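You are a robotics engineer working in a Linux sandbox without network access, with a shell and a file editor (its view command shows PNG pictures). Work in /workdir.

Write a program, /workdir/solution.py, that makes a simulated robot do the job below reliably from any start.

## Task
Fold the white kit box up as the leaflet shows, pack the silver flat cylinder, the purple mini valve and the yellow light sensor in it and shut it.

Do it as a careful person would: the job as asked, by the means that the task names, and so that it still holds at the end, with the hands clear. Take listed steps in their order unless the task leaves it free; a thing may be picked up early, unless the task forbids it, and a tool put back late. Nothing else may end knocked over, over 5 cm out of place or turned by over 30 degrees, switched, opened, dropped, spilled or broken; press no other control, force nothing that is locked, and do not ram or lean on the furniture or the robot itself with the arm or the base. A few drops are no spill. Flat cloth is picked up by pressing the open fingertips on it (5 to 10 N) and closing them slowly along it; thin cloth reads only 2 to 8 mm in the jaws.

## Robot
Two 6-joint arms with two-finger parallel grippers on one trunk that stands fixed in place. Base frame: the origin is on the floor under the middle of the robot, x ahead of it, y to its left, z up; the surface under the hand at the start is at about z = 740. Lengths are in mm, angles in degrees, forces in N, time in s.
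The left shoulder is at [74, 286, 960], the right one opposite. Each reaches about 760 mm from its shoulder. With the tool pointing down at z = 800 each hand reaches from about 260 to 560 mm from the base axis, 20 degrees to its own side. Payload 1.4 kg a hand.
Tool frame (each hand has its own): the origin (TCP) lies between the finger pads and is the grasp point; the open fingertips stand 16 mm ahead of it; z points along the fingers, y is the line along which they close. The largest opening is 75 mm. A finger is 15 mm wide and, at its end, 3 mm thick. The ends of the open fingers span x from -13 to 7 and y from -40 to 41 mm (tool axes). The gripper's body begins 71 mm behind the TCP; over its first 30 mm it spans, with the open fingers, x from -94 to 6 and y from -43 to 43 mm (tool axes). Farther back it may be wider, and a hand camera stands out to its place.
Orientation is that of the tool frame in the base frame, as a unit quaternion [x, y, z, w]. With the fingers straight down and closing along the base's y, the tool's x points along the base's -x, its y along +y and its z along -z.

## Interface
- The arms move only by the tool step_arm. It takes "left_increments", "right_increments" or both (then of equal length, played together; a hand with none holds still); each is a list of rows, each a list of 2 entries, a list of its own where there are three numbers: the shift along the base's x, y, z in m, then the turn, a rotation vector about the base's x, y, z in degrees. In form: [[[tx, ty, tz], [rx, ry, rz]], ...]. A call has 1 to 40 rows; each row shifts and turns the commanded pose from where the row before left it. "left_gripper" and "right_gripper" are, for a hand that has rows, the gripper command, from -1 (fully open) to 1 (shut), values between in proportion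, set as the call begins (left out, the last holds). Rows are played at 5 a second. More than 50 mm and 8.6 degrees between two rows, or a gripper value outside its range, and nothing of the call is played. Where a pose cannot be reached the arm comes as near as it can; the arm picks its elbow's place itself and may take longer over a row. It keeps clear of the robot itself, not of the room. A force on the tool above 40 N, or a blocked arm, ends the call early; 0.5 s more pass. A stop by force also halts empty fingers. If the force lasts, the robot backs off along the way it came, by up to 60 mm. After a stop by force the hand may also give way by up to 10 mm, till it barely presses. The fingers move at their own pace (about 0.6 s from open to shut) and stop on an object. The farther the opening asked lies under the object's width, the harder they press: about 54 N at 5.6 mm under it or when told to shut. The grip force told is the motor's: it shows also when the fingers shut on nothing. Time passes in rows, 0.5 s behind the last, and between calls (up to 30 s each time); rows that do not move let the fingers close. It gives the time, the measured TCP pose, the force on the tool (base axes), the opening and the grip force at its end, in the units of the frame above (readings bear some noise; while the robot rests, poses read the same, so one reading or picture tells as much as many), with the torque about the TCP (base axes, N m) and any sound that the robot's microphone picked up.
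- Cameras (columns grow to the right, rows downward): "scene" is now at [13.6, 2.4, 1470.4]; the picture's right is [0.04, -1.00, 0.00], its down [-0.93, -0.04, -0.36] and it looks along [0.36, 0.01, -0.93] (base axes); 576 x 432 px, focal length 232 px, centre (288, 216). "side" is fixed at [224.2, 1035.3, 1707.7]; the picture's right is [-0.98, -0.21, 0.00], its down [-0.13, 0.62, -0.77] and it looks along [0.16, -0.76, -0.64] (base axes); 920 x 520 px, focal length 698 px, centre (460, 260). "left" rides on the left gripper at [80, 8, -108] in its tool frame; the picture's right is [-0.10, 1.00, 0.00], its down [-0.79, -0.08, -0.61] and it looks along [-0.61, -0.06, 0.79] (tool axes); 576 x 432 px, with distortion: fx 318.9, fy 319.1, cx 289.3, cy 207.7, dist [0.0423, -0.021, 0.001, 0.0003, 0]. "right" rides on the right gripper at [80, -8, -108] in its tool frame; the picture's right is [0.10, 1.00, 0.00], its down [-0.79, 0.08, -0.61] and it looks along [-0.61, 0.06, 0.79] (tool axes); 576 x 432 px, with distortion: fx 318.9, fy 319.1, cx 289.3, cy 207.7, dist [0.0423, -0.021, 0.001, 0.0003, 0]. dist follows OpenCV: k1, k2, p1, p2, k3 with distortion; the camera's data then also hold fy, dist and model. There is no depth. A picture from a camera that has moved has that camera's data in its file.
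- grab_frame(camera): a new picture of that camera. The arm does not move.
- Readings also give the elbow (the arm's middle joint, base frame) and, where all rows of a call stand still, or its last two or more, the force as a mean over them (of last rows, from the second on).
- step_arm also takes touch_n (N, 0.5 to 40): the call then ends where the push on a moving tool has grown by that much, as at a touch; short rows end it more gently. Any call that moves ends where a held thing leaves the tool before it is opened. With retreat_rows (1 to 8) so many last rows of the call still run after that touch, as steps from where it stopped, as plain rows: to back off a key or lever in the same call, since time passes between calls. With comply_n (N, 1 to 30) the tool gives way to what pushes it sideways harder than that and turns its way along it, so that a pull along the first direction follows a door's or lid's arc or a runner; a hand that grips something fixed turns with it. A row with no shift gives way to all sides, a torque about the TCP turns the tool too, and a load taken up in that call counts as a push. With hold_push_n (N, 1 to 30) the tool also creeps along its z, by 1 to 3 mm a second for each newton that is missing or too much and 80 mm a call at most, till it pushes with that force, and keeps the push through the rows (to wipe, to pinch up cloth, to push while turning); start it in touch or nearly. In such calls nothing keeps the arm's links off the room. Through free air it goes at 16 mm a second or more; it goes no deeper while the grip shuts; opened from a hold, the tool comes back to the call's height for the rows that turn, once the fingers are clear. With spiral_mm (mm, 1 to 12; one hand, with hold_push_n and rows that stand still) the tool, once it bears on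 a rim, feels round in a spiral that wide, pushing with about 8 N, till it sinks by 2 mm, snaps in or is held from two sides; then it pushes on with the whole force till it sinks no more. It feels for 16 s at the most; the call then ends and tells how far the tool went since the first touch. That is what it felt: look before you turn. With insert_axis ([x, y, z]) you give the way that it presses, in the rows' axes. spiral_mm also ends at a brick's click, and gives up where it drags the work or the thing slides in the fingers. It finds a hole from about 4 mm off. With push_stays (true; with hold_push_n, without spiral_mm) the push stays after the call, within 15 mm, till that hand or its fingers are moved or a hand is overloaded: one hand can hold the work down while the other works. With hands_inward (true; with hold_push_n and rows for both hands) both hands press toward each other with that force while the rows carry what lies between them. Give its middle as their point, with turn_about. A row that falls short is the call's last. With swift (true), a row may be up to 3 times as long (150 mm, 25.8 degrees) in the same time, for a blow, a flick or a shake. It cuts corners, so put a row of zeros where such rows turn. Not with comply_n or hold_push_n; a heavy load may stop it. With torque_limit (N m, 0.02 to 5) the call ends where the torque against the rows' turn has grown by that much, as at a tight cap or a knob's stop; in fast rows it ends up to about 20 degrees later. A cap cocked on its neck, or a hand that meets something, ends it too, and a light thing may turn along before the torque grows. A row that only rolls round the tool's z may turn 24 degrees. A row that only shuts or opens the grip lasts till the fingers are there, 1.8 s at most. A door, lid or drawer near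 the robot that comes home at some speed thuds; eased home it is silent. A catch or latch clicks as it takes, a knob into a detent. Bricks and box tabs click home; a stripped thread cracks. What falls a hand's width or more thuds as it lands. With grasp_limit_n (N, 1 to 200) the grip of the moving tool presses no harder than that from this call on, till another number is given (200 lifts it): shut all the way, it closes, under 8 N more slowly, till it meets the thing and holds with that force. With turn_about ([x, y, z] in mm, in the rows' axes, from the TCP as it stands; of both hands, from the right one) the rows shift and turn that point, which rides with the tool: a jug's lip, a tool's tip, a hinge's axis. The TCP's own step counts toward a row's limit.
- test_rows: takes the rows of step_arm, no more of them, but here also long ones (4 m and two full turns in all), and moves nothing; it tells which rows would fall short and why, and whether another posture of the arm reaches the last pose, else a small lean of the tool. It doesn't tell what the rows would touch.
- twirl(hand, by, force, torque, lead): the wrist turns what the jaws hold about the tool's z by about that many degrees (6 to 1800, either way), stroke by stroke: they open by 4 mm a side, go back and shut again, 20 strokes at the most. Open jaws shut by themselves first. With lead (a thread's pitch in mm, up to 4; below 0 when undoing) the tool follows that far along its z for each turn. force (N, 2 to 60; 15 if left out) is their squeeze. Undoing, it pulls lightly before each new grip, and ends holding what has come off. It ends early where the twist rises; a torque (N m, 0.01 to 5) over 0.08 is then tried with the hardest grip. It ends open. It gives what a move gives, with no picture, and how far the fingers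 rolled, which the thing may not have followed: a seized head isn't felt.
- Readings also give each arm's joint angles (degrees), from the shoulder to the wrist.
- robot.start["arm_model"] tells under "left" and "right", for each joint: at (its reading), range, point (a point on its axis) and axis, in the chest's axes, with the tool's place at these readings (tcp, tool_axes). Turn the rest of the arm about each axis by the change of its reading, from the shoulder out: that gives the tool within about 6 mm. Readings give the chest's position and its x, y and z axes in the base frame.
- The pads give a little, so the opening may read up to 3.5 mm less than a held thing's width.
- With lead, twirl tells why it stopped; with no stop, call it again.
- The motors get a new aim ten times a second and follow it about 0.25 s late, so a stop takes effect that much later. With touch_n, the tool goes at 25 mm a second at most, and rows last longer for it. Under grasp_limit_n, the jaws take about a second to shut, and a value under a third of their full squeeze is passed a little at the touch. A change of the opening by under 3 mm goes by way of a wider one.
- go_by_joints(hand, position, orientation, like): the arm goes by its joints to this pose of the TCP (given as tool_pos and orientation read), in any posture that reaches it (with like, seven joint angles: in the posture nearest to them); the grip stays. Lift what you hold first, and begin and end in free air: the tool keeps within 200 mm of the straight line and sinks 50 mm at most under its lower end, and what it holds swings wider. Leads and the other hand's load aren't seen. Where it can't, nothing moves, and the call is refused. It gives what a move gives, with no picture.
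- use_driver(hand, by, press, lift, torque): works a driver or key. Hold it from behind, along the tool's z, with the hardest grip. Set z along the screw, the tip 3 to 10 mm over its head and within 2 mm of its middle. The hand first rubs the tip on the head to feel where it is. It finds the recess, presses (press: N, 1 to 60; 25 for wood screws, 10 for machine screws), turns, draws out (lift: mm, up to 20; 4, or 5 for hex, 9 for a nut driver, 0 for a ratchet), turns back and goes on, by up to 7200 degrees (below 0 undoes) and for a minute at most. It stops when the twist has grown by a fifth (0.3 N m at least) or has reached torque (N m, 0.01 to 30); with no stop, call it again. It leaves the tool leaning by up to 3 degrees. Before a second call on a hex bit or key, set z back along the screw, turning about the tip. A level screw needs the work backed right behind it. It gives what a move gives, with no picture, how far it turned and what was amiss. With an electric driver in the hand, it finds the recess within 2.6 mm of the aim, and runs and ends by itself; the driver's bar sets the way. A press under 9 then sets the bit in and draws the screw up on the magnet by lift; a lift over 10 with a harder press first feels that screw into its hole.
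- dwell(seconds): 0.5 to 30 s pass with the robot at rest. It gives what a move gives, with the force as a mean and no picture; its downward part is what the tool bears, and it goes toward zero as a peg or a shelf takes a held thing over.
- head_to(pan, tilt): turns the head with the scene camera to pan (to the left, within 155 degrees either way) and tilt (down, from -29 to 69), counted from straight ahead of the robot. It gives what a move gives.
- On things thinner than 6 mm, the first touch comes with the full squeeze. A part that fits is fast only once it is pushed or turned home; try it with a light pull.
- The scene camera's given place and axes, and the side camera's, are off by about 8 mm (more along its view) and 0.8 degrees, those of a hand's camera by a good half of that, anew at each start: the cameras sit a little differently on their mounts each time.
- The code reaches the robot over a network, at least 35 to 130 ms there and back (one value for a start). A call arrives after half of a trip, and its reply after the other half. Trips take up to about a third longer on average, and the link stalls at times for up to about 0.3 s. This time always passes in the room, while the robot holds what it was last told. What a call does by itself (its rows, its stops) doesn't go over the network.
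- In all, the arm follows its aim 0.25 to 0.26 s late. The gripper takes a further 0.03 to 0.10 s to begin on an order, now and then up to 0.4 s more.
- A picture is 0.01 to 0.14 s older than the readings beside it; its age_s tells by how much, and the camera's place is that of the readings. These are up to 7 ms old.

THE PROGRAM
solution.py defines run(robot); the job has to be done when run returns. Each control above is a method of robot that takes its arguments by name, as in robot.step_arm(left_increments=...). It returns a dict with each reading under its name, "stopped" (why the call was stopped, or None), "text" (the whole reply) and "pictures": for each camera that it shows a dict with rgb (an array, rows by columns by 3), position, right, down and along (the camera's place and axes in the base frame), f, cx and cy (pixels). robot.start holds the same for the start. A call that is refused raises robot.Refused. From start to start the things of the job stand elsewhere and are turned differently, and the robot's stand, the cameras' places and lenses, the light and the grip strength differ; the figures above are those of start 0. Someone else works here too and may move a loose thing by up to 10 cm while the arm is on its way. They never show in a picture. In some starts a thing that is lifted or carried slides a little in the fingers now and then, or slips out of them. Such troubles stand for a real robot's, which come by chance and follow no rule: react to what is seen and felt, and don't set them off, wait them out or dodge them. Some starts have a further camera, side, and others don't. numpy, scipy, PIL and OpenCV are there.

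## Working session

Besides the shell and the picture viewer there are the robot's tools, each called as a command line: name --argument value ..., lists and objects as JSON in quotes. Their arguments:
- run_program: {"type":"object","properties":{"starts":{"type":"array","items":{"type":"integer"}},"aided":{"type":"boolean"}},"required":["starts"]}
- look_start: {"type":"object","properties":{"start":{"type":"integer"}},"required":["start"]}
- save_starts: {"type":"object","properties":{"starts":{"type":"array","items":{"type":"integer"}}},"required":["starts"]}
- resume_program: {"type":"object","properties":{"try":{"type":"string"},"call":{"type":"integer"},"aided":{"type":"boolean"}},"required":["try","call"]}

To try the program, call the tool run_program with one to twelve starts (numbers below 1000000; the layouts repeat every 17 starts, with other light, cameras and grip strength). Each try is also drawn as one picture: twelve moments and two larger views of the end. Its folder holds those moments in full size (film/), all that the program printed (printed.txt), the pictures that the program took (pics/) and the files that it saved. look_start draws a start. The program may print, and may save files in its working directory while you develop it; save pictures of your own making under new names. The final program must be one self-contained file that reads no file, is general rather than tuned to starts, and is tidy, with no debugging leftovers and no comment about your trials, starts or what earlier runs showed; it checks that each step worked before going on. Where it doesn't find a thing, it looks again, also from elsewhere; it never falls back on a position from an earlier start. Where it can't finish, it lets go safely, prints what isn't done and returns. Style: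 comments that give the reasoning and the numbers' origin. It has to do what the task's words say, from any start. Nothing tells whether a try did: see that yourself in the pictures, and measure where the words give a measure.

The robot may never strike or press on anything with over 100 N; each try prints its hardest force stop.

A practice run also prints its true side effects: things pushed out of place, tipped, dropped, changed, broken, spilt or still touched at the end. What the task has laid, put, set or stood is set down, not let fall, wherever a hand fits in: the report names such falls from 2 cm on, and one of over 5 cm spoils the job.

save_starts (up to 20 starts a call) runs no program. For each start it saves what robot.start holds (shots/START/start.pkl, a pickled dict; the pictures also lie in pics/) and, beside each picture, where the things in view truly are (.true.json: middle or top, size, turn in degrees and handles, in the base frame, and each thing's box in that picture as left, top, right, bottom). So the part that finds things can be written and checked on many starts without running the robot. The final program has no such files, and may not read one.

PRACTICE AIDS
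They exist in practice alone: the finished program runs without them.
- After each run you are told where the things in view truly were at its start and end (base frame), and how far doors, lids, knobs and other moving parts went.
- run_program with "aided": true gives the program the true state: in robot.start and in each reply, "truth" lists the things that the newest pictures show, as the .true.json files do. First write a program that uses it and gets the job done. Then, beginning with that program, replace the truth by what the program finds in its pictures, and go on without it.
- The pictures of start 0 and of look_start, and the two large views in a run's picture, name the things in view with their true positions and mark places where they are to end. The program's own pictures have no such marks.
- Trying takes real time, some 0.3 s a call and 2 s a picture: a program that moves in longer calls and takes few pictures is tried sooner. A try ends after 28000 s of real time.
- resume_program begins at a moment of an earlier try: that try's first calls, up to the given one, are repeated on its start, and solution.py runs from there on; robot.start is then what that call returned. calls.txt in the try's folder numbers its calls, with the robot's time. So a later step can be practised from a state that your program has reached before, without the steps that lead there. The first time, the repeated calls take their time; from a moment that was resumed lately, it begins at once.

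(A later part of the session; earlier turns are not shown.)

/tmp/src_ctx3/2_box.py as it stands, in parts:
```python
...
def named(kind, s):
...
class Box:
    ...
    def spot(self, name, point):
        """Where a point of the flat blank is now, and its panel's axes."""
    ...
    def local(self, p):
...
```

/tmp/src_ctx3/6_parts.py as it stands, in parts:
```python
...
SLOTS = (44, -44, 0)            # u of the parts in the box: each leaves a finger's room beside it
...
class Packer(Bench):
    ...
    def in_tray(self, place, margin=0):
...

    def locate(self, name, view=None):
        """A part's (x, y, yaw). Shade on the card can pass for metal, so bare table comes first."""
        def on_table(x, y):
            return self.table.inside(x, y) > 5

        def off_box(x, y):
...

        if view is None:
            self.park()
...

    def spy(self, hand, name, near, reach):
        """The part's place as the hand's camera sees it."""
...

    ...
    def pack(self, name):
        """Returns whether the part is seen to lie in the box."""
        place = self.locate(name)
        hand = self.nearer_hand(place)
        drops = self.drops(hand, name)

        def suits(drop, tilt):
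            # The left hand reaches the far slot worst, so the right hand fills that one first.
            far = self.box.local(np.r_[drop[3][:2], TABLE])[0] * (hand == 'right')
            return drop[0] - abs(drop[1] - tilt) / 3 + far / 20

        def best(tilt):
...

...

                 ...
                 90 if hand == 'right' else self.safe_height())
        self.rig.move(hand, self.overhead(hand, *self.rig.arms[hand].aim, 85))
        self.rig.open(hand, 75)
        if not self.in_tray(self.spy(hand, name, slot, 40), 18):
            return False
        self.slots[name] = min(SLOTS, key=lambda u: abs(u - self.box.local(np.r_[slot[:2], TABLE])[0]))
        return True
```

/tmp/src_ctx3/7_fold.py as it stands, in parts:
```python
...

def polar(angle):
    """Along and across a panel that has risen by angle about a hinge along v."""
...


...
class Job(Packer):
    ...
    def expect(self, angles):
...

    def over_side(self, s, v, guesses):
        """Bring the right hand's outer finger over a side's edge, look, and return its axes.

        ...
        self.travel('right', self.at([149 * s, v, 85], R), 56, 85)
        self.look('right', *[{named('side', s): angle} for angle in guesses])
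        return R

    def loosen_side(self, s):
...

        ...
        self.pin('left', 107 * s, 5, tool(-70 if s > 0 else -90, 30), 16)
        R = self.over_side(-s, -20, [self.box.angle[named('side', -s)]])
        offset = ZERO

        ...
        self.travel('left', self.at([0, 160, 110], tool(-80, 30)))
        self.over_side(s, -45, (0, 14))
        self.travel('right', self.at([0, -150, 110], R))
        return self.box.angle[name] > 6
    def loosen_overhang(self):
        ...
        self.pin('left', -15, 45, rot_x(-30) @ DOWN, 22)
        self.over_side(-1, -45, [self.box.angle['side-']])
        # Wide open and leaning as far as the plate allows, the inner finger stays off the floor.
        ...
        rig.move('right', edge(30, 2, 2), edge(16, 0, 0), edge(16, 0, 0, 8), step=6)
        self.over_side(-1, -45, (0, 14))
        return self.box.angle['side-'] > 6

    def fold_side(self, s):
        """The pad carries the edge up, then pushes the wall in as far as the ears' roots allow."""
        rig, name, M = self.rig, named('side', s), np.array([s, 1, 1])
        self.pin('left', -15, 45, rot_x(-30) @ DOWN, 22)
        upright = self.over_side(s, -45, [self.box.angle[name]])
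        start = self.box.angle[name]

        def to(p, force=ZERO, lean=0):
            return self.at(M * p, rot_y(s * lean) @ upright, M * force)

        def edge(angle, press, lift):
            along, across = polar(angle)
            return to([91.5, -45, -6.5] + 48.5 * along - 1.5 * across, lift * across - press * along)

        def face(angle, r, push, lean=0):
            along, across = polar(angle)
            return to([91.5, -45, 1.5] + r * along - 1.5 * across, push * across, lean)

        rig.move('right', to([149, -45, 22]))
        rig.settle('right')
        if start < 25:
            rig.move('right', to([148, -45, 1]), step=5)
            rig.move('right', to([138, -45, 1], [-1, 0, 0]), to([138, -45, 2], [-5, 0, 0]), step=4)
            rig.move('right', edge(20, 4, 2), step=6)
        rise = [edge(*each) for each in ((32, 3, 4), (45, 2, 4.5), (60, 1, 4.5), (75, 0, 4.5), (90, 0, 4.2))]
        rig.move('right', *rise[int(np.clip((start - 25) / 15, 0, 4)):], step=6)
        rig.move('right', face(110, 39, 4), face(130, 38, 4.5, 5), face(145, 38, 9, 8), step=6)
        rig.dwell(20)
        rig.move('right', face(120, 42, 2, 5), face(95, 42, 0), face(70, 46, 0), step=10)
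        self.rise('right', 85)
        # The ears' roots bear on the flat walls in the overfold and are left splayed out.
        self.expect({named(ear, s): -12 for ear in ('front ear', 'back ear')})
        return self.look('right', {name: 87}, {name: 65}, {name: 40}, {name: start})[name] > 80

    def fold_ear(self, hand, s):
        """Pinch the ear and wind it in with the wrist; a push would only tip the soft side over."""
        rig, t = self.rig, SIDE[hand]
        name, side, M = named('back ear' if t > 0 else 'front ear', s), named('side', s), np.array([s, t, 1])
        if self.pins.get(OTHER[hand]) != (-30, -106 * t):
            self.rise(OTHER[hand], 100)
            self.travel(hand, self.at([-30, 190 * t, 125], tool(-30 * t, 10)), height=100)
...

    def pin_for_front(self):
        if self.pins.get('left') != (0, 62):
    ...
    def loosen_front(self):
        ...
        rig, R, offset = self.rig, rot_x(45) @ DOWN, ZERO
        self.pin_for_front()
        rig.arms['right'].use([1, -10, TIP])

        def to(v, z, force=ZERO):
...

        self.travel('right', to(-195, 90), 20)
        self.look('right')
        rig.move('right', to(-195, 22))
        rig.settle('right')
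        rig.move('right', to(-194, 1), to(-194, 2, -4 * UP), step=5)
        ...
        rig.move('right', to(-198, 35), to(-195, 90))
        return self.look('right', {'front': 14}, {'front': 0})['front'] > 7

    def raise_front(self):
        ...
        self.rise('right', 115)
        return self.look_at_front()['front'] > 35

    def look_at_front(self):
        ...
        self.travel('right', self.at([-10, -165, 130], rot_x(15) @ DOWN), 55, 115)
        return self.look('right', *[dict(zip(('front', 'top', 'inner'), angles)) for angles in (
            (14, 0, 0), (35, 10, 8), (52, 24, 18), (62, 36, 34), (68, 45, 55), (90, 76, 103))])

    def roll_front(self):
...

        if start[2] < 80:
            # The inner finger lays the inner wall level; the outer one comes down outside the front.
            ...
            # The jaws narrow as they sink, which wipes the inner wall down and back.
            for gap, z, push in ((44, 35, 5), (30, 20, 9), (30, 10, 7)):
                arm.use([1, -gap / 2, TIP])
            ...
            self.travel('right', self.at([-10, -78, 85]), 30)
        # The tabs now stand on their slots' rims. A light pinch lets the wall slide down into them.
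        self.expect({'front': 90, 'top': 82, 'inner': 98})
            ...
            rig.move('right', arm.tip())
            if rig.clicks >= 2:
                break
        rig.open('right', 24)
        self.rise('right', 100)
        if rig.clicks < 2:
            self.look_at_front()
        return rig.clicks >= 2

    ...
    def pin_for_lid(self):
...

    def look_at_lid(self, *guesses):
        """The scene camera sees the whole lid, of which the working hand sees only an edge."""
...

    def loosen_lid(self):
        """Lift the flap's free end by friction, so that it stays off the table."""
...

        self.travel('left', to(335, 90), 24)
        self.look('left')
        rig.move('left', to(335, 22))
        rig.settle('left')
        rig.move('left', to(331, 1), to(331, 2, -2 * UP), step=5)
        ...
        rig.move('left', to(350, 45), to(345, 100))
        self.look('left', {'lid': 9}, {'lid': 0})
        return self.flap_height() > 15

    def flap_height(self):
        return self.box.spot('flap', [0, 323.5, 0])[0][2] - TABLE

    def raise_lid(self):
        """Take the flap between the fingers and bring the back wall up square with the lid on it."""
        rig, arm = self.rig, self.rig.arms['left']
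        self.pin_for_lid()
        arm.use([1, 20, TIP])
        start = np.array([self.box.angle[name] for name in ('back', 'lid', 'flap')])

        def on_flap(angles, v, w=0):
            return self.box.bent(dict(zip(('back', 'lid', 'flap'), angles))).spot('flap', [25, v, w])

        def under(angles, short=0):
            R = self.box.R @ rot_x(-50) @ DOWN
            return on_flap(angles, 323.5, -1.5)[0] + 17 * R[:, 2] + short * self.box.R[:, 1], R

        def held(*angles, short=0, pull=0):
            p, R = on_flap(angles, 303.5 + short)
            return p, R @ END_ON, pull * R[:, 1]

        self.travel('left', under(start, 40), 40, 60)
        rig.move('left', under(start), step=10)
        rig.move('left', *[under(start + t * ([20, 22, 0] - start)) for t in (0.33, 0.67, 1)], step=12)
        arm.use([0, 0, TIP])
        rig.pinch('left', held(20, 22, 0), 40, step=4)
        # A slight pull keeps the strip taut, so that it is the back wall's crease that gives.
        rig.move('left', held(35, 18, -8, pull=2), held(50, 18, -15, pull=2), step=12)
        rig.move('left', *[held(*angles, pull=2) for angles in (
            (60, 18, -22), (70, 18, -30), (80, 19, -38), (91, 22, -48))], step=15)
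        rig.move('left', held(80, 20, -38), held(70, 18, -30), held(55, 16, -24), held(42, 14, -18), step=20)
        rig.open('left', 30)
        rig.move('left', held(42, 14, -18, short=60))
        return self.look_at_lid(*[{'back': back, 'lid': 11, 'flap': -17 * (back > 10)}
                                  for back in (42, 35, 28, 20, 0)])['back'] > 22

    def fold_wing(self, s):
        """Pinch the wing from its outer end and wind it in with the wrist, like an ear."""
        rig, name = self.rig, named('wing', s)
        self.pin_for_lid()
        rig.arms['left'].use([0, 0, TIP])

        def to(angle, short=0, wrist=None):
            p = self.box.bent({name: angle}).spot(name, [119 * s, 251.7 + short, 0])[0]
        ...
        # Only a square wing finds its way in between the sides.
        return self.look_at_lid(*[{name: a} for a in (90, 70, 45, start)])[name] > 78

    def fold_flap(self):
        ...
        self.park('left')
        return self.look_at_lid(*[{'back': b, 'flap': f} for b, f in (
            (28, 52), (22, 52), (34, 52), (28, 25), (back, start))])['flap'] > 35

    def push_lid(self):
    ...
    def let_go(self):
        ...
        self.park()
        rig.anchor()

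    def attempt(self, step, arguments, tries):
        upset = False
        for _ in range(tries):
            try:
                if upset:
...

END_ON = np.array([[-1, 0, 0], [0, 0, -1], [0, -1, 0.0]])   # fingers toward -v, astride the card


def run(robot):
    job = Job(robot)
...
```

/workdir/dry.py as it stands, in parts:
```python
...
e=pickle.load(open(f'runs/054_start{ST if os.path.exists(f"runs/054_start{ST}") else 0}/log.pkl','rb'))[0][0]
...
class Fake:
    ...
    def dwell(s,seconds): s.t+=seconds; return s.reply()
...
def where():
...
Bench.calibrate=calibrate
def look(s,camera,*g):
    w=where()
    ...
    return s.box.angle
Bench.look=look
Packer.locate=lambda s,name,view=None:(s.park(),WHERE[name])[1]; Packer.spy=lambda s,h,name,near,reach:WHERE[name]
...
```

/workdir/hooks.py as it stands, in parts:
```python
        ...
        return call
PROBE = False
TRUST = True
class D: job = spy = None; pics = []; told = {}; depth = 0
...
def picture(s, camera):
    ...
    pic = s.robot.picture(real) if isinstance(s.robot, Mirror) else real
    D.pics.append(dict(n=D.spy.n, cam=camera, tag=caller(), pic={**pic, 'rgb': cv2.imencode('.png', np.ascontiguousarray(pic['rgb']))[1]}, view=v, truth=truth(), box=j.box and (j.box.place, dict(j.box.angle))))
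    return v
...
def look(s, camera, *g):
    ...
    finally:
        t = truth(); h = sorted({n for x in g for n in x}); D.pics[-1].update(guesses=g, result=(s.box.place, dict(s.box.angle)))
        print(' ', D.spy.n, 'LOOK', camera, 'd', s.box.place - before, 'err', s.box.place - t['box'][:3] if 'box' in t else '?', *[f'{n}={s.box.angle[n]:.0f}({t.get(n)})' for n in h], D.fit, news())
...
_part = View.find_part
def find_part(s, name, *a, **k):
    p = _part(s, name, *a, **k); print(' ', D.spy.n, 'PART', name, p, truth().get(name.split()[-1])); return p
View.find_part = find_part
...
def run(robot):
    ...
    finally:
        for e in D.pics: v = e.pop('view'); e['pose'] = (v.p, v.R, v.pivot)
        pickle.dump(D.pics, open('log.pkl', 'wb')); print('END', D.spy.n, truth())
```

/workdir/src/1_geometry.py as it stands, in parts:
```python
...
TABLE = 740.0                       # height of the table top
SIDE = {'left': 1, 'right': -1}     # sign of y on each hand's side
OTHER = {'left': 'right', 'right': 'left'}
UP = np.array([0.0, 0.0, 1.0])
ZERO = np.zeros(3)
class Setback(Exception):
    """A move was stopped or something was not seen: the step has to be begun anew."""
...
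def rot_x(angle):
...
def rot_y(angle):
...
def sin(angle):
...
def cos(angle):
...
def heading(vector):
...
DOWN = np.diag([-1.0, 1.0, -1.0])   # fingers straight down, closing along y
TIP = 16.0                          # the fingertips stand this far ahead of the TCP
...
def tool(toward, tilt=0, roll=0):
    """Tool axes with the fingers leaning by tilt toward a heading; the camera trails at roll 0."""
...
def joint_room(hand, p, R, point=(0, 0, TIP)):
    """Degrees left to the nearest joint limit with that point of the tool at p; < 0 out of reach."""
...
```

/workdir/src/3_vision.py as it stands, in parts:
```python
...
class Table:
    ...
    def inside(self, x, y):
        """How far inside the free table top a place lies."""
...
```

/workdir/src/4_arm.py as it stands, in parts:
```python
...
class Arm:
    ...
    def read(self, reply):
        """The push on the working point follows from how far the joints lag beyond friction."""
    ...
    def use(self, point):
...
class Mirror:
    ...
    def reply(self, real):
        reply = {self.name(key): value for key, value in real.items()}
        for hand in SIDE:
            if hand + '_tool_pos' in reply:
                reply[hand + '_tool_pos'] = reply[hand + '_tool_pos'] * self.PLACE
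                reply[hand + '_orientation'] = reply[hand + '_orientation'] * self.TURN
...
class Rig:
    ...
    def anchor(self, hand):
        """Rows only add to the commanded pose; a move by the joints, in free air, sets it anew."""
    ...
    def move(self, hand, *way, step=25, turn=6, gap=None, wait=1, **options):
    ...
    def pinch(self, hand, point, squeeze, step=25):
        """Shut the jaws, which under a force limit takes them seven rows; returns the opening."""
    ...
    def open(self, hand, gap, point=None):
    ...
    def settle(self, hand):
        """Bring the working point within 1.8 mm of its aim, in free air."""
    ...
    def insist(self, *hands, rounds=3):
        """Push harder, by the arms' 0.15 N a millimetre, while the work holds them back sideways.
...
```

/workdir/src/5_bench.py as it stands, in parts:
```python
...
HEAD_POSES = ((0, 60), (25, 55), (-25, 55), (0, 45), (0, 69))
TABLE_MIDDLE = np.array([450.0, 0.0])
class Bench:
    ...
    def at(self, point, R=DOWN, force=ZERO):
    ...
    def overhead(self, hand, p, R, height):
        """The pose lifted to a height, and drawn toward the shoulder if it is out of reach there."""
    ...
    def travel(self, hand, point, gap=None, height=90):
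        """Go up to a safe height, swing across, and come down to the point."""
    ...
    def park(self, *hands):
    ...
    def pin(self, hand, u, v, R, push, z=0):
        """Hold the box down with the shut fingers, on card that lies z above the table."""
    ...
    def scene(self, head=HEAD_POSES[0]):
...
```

```bash
cd /workdir; cat > ed.py <<'EOF'
def sub(path, pairs):
    s=open(path).read()
    for a,b in pairs:
        assert s.count(a)==1, (path, a, s.count(a))
        s=s.replace(a,b)
    open(path,'w').write(s)
def between(path, a, b, new):
    s=open(path).read(); assert s.count(a)==1,(a,s.count(a)); i=s.index(a); j=s.index(b,i)
    open(path,'w').write(s[:i]+new+s[j:])
EOF
python3 - <<'EOF'
from ed import *
F='src/7_fold.py'
sub(F,[
("def over_side(self, s, v, guesses):","def over_side(self, s, v):"),
("self.look('right', *[{named('side', s): angle} for angle in guesses])","self.look('right', {named('side', s): SIDE_ANGLES})"),
("R = self.over_side(-s, -20, [self.box.angle[named('side', -s)]])","R = self.over_side(-s, -20)"),
("self.over_side(s, -45, (0, 14))\n        self.travel","self.over_side(s, -45)\n        self.travel"),
("self.over_side(-1, -45, [self.box.angle['side-']])","self.over_side(-1, -45)"),
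("self.over_side(-1, -45, (0, 14))","self.over_side(-1, -45)"),
("""def polar(angle):""","""SIDE_ANGLES, EAR_ANGLES = range(0, 100, 14), range(-12, 110, 17)   # where a look seeks them
END_ON = np.array([[-1, 0, 0], [0, 0, -1], [0, -1, 0.0]])   # fingers toward -v, astride the card


def polar(angle):"""),
("""END_ON = np.array([[-1, 0, 0], [0, 0, -1], [0, -1, 0.0]])   # fingers toward -v, astride the card


def run""","def run"),
("        rig.anchor()\n","        for hand in SIDE:\n            rig.anchor(hand)\n"),
])
between(F,"    def fold_side(self, s):","    def pin_for_front",'''    def fold_side(self, s):
        """The pad carries the edge up, then pushes the wall in as far as the ears' roots allow."""
        rig, name, M = self.rig, named('side', s), np.array([s, 1, 1])
        self.pin('left', -15, 45, rot_x(-30) @ DOWN, 22)
        upright = self.over_side(s, -45)
        start, offset, extra = self.box.angle[name], ZERO, ZERO
        if start > 80:
            return True

        def to(p, force=ZERO, lean=0):
            p, R, force = self.at(M * (p + offset), rot_y(s * lean) @ upright, M * force)
            return p, R, force + extra

        def edge(angle, press=0, lift=0, short=0):
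            along, across = polar(angle)
            return to([91.5 + short, -45, -6.5] + 48.5 * along - 1.5 * across,
                      lift * across - press * along)

        def face(angle, r, push, lean=0):
            along, across = polar(angle)
            return to([91.5, -45, 1.5] + r * along - 1.5 * across, push * across, lean)

        rig.move('right', to([149, -45, 22]) if start < 25 else edge(start, short=14))
        rig.settle('right')
        if start < 25:
            # Pushed end on, the side doesn't give, so the finger feels where it really is.
            u = 91 + 48.5 * cos(start)
            rig.move('right', to([148, -45, 1]), step=5)
            rig.move('right', to([u, -45, 1], [-1, 0, 0]), to([u, -45, 2], [-5, 0, 0]), step=4)
            offset = np.array([np.clip(s * self.where('right')[0] - u, -8, 8), 0, 0])
            rig.move('right', edge(20, 4, 2), step=6)
        rise = ((32, 3, 4), (45, 2, 4.5), (60, 1, 4.5), (75, 0, 4.5), (90, 0, 4.2))
        rig.move('right', edge(start) if start >= 25 else rig.arms['right'].aim + (rig.arms['right'].force,),
                 *[edge(*each) for each in rise if each[0] > start + 5], step=6)
        # The wall has to follow before the finger goes lower, or the lever gets too short.
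        for stage in ((110, 39, 4), (130, 38, 4.5, 5), (145, 38, 9, 8)):
            extra = extra + rig.insist('right', rounds=2)
            rig.move('right', face(*stage), step=6)
        rig.dwell(20)
        extra = ZERO
        rig.move('right', face(120, 42, 2, 5), face(95, 42, 0), face(70, 46, 0), step=10)
        self.rise('right', 85)
        # The ears' roots bear on the flat walls in the overfold and are left splayed out.
        self.expect({named(ear, s): -14 for ear in ('front ear', 'back ear')})
        return self.look('right', {name: SIDE_ANGLES})[name] > 80

    def fold_ear(self, hand, s):
        """Pinch the ear and wind it in with the wrist; a push would only tip the soft side over."""
        rig, t = self.rig, SIDE[hand]
        name, side = named('back ear' if t > 0 else 'front ear', s), named('side', s)
        M = np.array([s, t, 1])
        if self.pins.get(OTHER[hand]) != (-30, -106 * t):
            self.rise(OTHER[hand], 100)
            self.travel(hand, self.at([-30, 190 * t, 125], tool(-30 * t, 10)), height=100)
        self.pin(OTHER[hand], -30, -106 * t, rot_x(25 * t) @ DOWN, 15)
        rig.arms[hand].use([0, 0, TIP])

        def to(angle, z=35, wrist=None):
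            def along(a):
                return M * [-sin(a), cos(a), 0]
            hinge = M * [91.5 + 40 * cos(self.box.angle[side]), 78.3, z]
            # High over the far ear the hand has to lean to be in reach.
            lean = max(z - 60, 0) / 3 * (s > 0)
            R = tool(heading(-s * along(angle if wrist is None else wrist)), lean)
            return self.at(hinge + (42 if s > 0 else 36) * along(angle), R)

        def wrist_for(angle):
            # The wrist's roll doesn't span the fold, so it may start askew and draw the ear round.
            return next((a for a in np.arange(angle, angle + 70, 3)
                         if joint_room(hand, *to(angle, 95, a)[:2]) > 10), angle + 70)

        def look():
            return self.look(hand, {name: EAR_ANGLES, side: self.box.angle[side] - np.r_[0, 14]})[name]

        start = self.box.angle[name]
        self.travel(hand, to(start, 95, wrist_for(start)), 36)
        start = look()
        # An ear short of square would stand in the way of its wall.
        if start > 84:
            return True
        wrist = wrist_for(start)
        rig.move(hand, to(start, 95, wrist), to(start, 62, wrist))
        rig.settle(hand)
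        rig.move(hand, to(start, 35, wrist), step=10)
        if self.where(hand)[2] > 44:
            raise Setback(f'a finger has landed on the {name}')
        rig.pinch(hand, to(wrist), 20)
        rig.move(hand, *[to(a) for a in np.linspace(wrist, 155, 13)[1:]], turn=7)
        rig.dwell(14)
        rig.move(hand, *[to(a) for a in np.linspace(155, 90, 6)[1:]], turn=7)
        rig.open(hand, 36)
        rig.move(hand, to(90, 60), to(90, 95))
        return look() > 84

''')
sub(F,[("""        rig.move('right', edge(start) if start >= 25 else rig.arms['right'].aim + (rig.arms['right'].force,),
                 *[edge(*each) for each in rise if each[0] > start + 5], step=6)
""","""        rig.move('right', edge(20, 4, 2) if start < 25 else edge(start),
                 *[edge(*each) for each in rise if each[0] > start + 5], step=6)
"""),("            rig.move('right', edge(20, 4, 2), step=6)\n",""),
("""        self.travel('right', to(-195, 90), 20)
        self.look('right')
""","""        self.travel('right', to(-195, 90), 20)
        if self.look('right', {'front': (0, 13, 26)})['front'] > 7:
            return True
"""),
("return self.look('right', {'front': 14}, {'front': 0})['front'] > 7","return self.look('right', {'front': (0, 13, 26)})['front'] > 7"),
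("""        return self.look('right', *[dict(zip(('front', 'top', 'inner'), angles)) for angles in (
            (14, 0, 0), (35, 10, 8), (52, 24, 18), (62, 36, 34), (68, 45, 55), (90, 76, 103))])
""","""        return self.look('right', *[dict(zip(('front', 'top', 'inner'), angles)) for angles in (
            (13, 0, 0), (25, 45, 1), (43, 43, 1), (55, 55, 20), (90, 80, 99))])
"""),
("""        self.pin_for_front()
        start = [self.box.angle[name] for name in ('front', 'top', 'inner')]
""","""        if rig.clicks >= 2:
            return True
        self.pin_for_front()
        start = [self.look_at_front()[name] for name in ('front', 'top', 'inner')]
"""),
])
between(F,"        if start[2] < 80:","        # The tabs now stand",'''        def bent(front, more):
            # How the bend is shared between the top's two creases hardly moves the wall.
            return np.r_[front, min(start[1] + start[2] + more, 100) * np.array([0.56, 0.44])]

        if start[2] < 80:
            # The inner finger lays the inner wall level; the outer one comes down outside the front.
            arm.use([1, 27.5, TIP])
            self.travel('right', face(start, 10, 0, 12, 35), 55, 115)
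            rig.move('right', face(start, 10, 0, 10))
            rig.move('right', face(start, 10, 0), face(bent(72, 7), 10, 1), face(bent(90, 19), 8, 2),
                     step=8)
            rig.move('right', face(bent(90, 35), 4, 3.5), face(bent(90, 100), 0, 4.5), step=6)
            # The jaws narrow as they sink, which wipes the inner wall down and back. As it gives
            # way the robot may take it for something dropped.
            for gap, z, push in ((44, 35, 5), (30, 20, 9), (30, 10, 7), (30, 10, 7)):
                arm.use([1, -gap / 2, TIP])
                with suppress(Slip):
                    rig.move('right', self.at([-10, -85, z], DOWN, -push * UP), gap=gap, step=4,
                             wait=2, grasp_limit_n=200)
            arm.use([1, -5, TIP])
            with suppress(Slip):
                rig.pinch('right', self.at([-10, -85, 10], DOWN, -UP), 40, step=4)
            rig.open('right', 30, self.at([-10, -88, 12]))
            arm.use([1, 0, TIP])
        else:
            arm.use([1, 0, TIP])
            self.travel('right', self.at([-10, -78, 85]), 30)
''')
sub(F,[("start = [self.look_at_front()[name] for name in ('front', 'top', 'inner')]","self.look_at_front()\n        start = [self.box.angle[name] for name in ('front', 'top', 'inner')]"),
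("""        if rig.clicks < 2:
            self.look_at_front()
""",""),
("(30, 10, 7), (30, 10, 7))","(30, 10, 7))"),
])
between(F,"    def look_at_lid(self, *guesses):","    def loosen_lid",'''    def look_at_lid(self, *guesses, camera='scene'):
        """The scene camera sees the whole lid, of which the working hand sees only the end."""
        known = {name: self.box.angle[name] for name in ('back', 'lid', 'flap')}
        return self.look(camera, *[{**known, **guess} for guess in guesses or [{}]])

    def flap_is_free(self):
        """Whether a fingertip fits under the flap's end, as seen by the left hand over it."""
        self.look_at_lid({}, {'back': 0, 'lid': (0, 5, 10, 16), 'flap': 0}, camera='left')
        return self.box.spot('flap', [0, 323.5, 0])[0][2] > TABLE + 11

''')
sub(F,[("""        self.travel('left', to(335, 90), 24)
        self.look('left')
""","""        self.travel('left', to(335, 90), 24)
        if self.flap_is_free():
            return True
"""),
("""        self.look('left', {'lid': 9}, {'lid': 0})
        return self.flap_height() > 15

    def flap_height(self):
        return self.box.spot('flap', [0, 323.5, 0])[0][2] - TABLE
""","""        return self.flap_is_free()
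""")])
between(F,"    def raise_lid(self):","    def fold_wing",'''    def raise_lid(self):
        """Take the flap between the fingers and bring the back wall up square with the lid on it."""
        rig, arm = self.rig, self.rig.arms['left']
        self.pin_for_lid()
        start = np.array([self.box.angle[name] for name in ('back', 'lid', 'flap')])
        raised = np.maximum([20, 22, 0], start * [1, 1, 0])
        slant = self.box.R @ rot_x(-50) @ DOWN

        def bent(angles):
            return self.box.bent(dict(zip(('back', 'lid', 'flap'), angles)))

        def under(angles, short=0, low=0):
            p = bent(angles).spot('flap', [25, 323.5, -1.5])[0] + 17 * slant[:, 2]
            return np.r_[p[:2], max(p[2] - low, TABLE + 2)] + short * self.box.R[:, 1], slant

        def held(*angles, short=0, taut=0):
            # A pull along the lid makes the back wall's crease give rather than the lid's.
            p, R = bent(angles).spot('flap', [25, 303.5 + short, 0])
            return p, R @ END_ON, bent(angles).spot('lid', ZERO)[1] @ [0, 3 * taut, 2 * taut]

        # The open jaws take in an end that is up to 20 mm lower or higher than it was seen.
        arm.use([1, 37.5, TIP])
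        self.travel('left', under(start, 40), 75, 60 + 3 * start[0])
        rig.move('left', under(start, 35, 14))
        rig.settle('left')
        rig.move('left', under(start, 0, 14), step=10)
        arm.use([1, 20, TIP])
        rig.move('left', *[under(angles) for angles in np.linspace(start, raised, 4)], step=12, gap=40)
        arm.use([0, 0, TIP])
        if rig.pinch('left', held(*raised), 40, step=4) < 1:
            rig.open('left', 30)
            rig.move('left', held(*raised, short=60))
        else:
            way = ((35, 22, -8), (50, 24, -17), (60, 25, -25), (70, 27, -33), (80, 28, -41), (91, 30, -50))
            rig.move('left', *[held(*each, taut=min(each[0] / 70, 1)) for each in way
                               if each[0] > raised[0]], step=12)
            rig.insist('left', rounds=2)
            rig.dwell(3)
            rig.move('left', held(80, 26, -40, taut=0.5), held(70, 22, -32), held(55, 18, -24),
                     held(42, 16, -18), step=20)
            rig.open('left', 30)
            rig.move('left', held(42, 16, -18, short=60))
        return self.look_at_lid({}, {'back': (0, 20, 30, 40, 50), 'lid': (10, 24), 'flap': -17})['back'] > 22

''')
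sub(F,[("return self.look_at_lid(*[{name: a} for a in (90, 70, 45, start)])[name] > 78",
"return self.look_at_lid({name: range(0, 100, 22), 'lid': (12, 24)})[name] > 78"),
("""        return self.look_at_lid(*[{'back': b, 'flap': f} for b, f in (
            (28, 52), (22, 52), (34, 52), (28, 25), (back, start))])['flap'] > 35
""","""        return self.look_at_lid({'back': (15, 25, 35), 'lid': (12, 24), 'flap': (52, start)})['flap'] > 35
"""),
])
P='src/6_parts.py'
between(P,"    def locate(self, name, view=None):","    def spy(",'''    def on_table(self, x, y):
        return self.table.inside(x, y) > 5

    def off_box(self, x, y):
        u, v, _ = np.moveaxis(self.box.local(np.dstack([x, y, 0 * x])), 2, 0)
        return self.on_table(x, y) & ((abs(u) > 125) | (v < -115) | (v > 300))

    def seek(self, name, allowed, view=None):
        """A part's (x, y, yaw) from the first head pose that shows it; None if none does."""
        if view is None:
            self.park()
        for head in HEAD_POSES:
            if view is None or head != HEAD_POSES[0]:
                view = self.scene(head)
            place = view.find_part(name, TABLE_MIDDLE, 750, allowed)
            if place is not None:
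                return place
        return None

    def locate(self, name, view=None):
        """The box's edges can pass for the cylinder's stripes, so the bare table comes first."""
        for allowed in (self.off_box, self.on_table):
            place = self.seek(name, allowed, view)
            if place is not None:
                return place
        raise Setback(f'the {name} is not in sight')

''')
sub(P,[('''        """Returns whether the part is seen to lie in the box."""
        place = self.locate(name)
''','''        """Returns whether the part is seen to lie in the box."""
        if name in self.slots:
            # The jaws held it until it stood on the floor, but the walls or the shade hide it.
            if self.seek(name, self.off_box) is None:
                return True
            del self.slots[name]
        place = self.locate(name)
        if self.in_tray(place, 18):
            return self.note_slot(name, place)
'''),
("""        self.rig.move(hand, self.overhead(hand, *self.rig.arms[hand].aim, 85))
        self.rig.open(hand, 75)
        if not self.in_tray(self.spy(hand, name, slot, 40), 18):
            return False
        self.slots[name] = min(SLOTS, key=lambda u: abs(u - self.box.local(np.r_[slot[:2], TABLE])[0]))
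        return True
""","""        self.note_slot(name, slot)
        self.rig.move(hand, self.overhead(hand, *self.rig.arms[hand].aim, 85))
        self.rig.open(hand, 75)
        return self.in_tray(self.spy(hand, name, slot, 24), 18)

    def note_slot(self, name, place):
        across = self.box.local(np.r_[place[:2], TABLE])[0]
        self.slots[name] = min(SLOTS, key=lambda u: abs(u - across))
        return True
""")])
sub('hooks.py',[("TRUST = True","TRUST = False"),("view=v, truth","pose=(v.p, v.R, v.pivot), truth"),("        for e in D.pics: v = e.pop('view'); e['pose'] = (v.p, v.R, v.pivot)\n",""),
("D.pics[-1].update(guesses=g,","D.pics[-1].update(pose=(D.fitview.p, D.fitview.R, D.fitview.pivot), guesses=g,"),
("def find_part(s, name, *a, **k):\n    p = _part(s, name, *a, **k);","def find_part(s, name, *a, **k):\n    p = _part(s, name, *a, **k); D.pics[-1].update(pose=(s.p, s.R, s.pivot));"),
])
between('dry.py',"def look(s,camera,*g):","Bench.look=look","""LOOKS={}
def look(s,camera,*g):
    step=where().split(':')[0]; H={n for x in g for n in x}; key=(step,CUR[0]); k=LOOKS[key]=LOOKS.get(key,0)+1; a={}
    if step.startswith('loosen') and k==2: a={n:{'front':13,'lid':6,'back':1,'flap':0}.get(n,11) for n in H}
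    if step=='fold_side' and k==2: a={n:87 for n in H}
    if step=='fold_ear' and k==2: a={n:90 for n in H if 'ear' in n}
    if step=='raise_front': a=dict(front=42,top=44,inner=1)
    if step=='raise_lid': a=dict(back=33,lid=15,flap=-17)
    if step=='fold_wing': a={n:90 for n in H if 'wing' in n}
    if step=='fold_flap': a=dict(back=25,flap=52)
    s.box=s.box.bent(a); return s.box.angle
CUR=[0]
""")
sub('dry.py',[("    for _ in range(tries):\n","    CUR[0]+=1\n    for _ in range(tries):\n")])
EOF
export OMP_NUM_THREADS=1; python3 dry.py 9 2>&1 | cut -c1-260
```

```text
begin()                    joint 9
   sights right 4
   sights left 4
calibrate                  joint 9
places [368 -65   0] [ 404 -103   16] edge 207.0 far 592.0 box [ 336. -121.   -1.] {'pur': array([ 571., -339.,  -53.]), 'yel': array([ 548., -484.,  134.]), 'sil': array([525., 406.,  67.])} 0.0
clear_the_way()           
slide(array([368, -65,   0 joint 9 table 23
   sights right 8
   sights left 8
calibrate                  joint 9 plate 46
loosen_side(-1,)           joint 8 plate 31 table 20
loosen_side(1,)            joint 15 plate 14!(loosen_side:64[-105   58  -68]) table 20
fold_side(1,)              joint 16 table 17
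fold_side(-1,)             joint 27 plate 15!(fold_side:132[-105   58  -68]) table 22
fold_ear('right', -1)      joint 11 plate 49 table 18
fold_ear('right', 1)       joint 28
fold_ear('left', 1)        joint 17 table 19 l:back(fold_ear:157/travel:67)
fold_ear('left', -1)       joint 12 plate 37
loosen_front()             joint 30 table 10
raise_front()              joint 33 table 21
roll_front()               joint 33 r:inner(roll_front:286) r:front(roll_front:311) r:top(roll_front:311)
shift_tray()               joint 31 table 20 l:base(shift_tray:324/travel:67) r:inner(shift_tray:332) r:front(shift_tray:332) r:top(shift_tray:332)
loosen_lid()               joint 30 plate 48 table 10
raise_lid()                joint 37 plate 42 table 7
fold_wing(1,)              joint 11 l:flap(fold_wing:447) l:lid(fold_wing:447)
fold_wing(-1,)             joint 19 plate 20!(fold_wing:445[-38 -37 -20]) l:flap(fold_wing:447) l:lid(fold_wing:447)
fold_flap()                joint 9 plate 44 l:flap(fold_flap:472) l:lid(fold_flap:472)
   put purple mini valve [446.3 -90.9 -74. ] tilt 10
pack('purple mini valve',) joint 8 leaf 41 table 20 r:base(pack:212/park:85)
   put yellow light sensor [ 404. -103.  -74.] tilt 10
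pack('yellow light sensor' joint 5 table 22
   put silver flat cylinder [ 357.6 -100.7  106. ] tilt 10
pack('silver flat cylinder joint 4 table 22
shut()                     arms 26 joint 7 plate 24!(shut:512/push_lid:498[ 102   24 -130]) table 18 l:lid(shut:512/push_lid:501) l:flap(shut:512/push_lid:501) l:wing+(shut:512/push_lid:501) r:flap(shut:537) r:lid(shut:542)
time 1071 calls 328
```

```bash
cd /workdir; sed -i 's/^PROBE = False/PROBE = False; cv2.setNumThreads(1)/' hooks.py; ./build dev
free -m | head -2
```

```text
               total        used        free      shared  buff/cache   available
Mem:            3984         353        3541          13         314        3631
```

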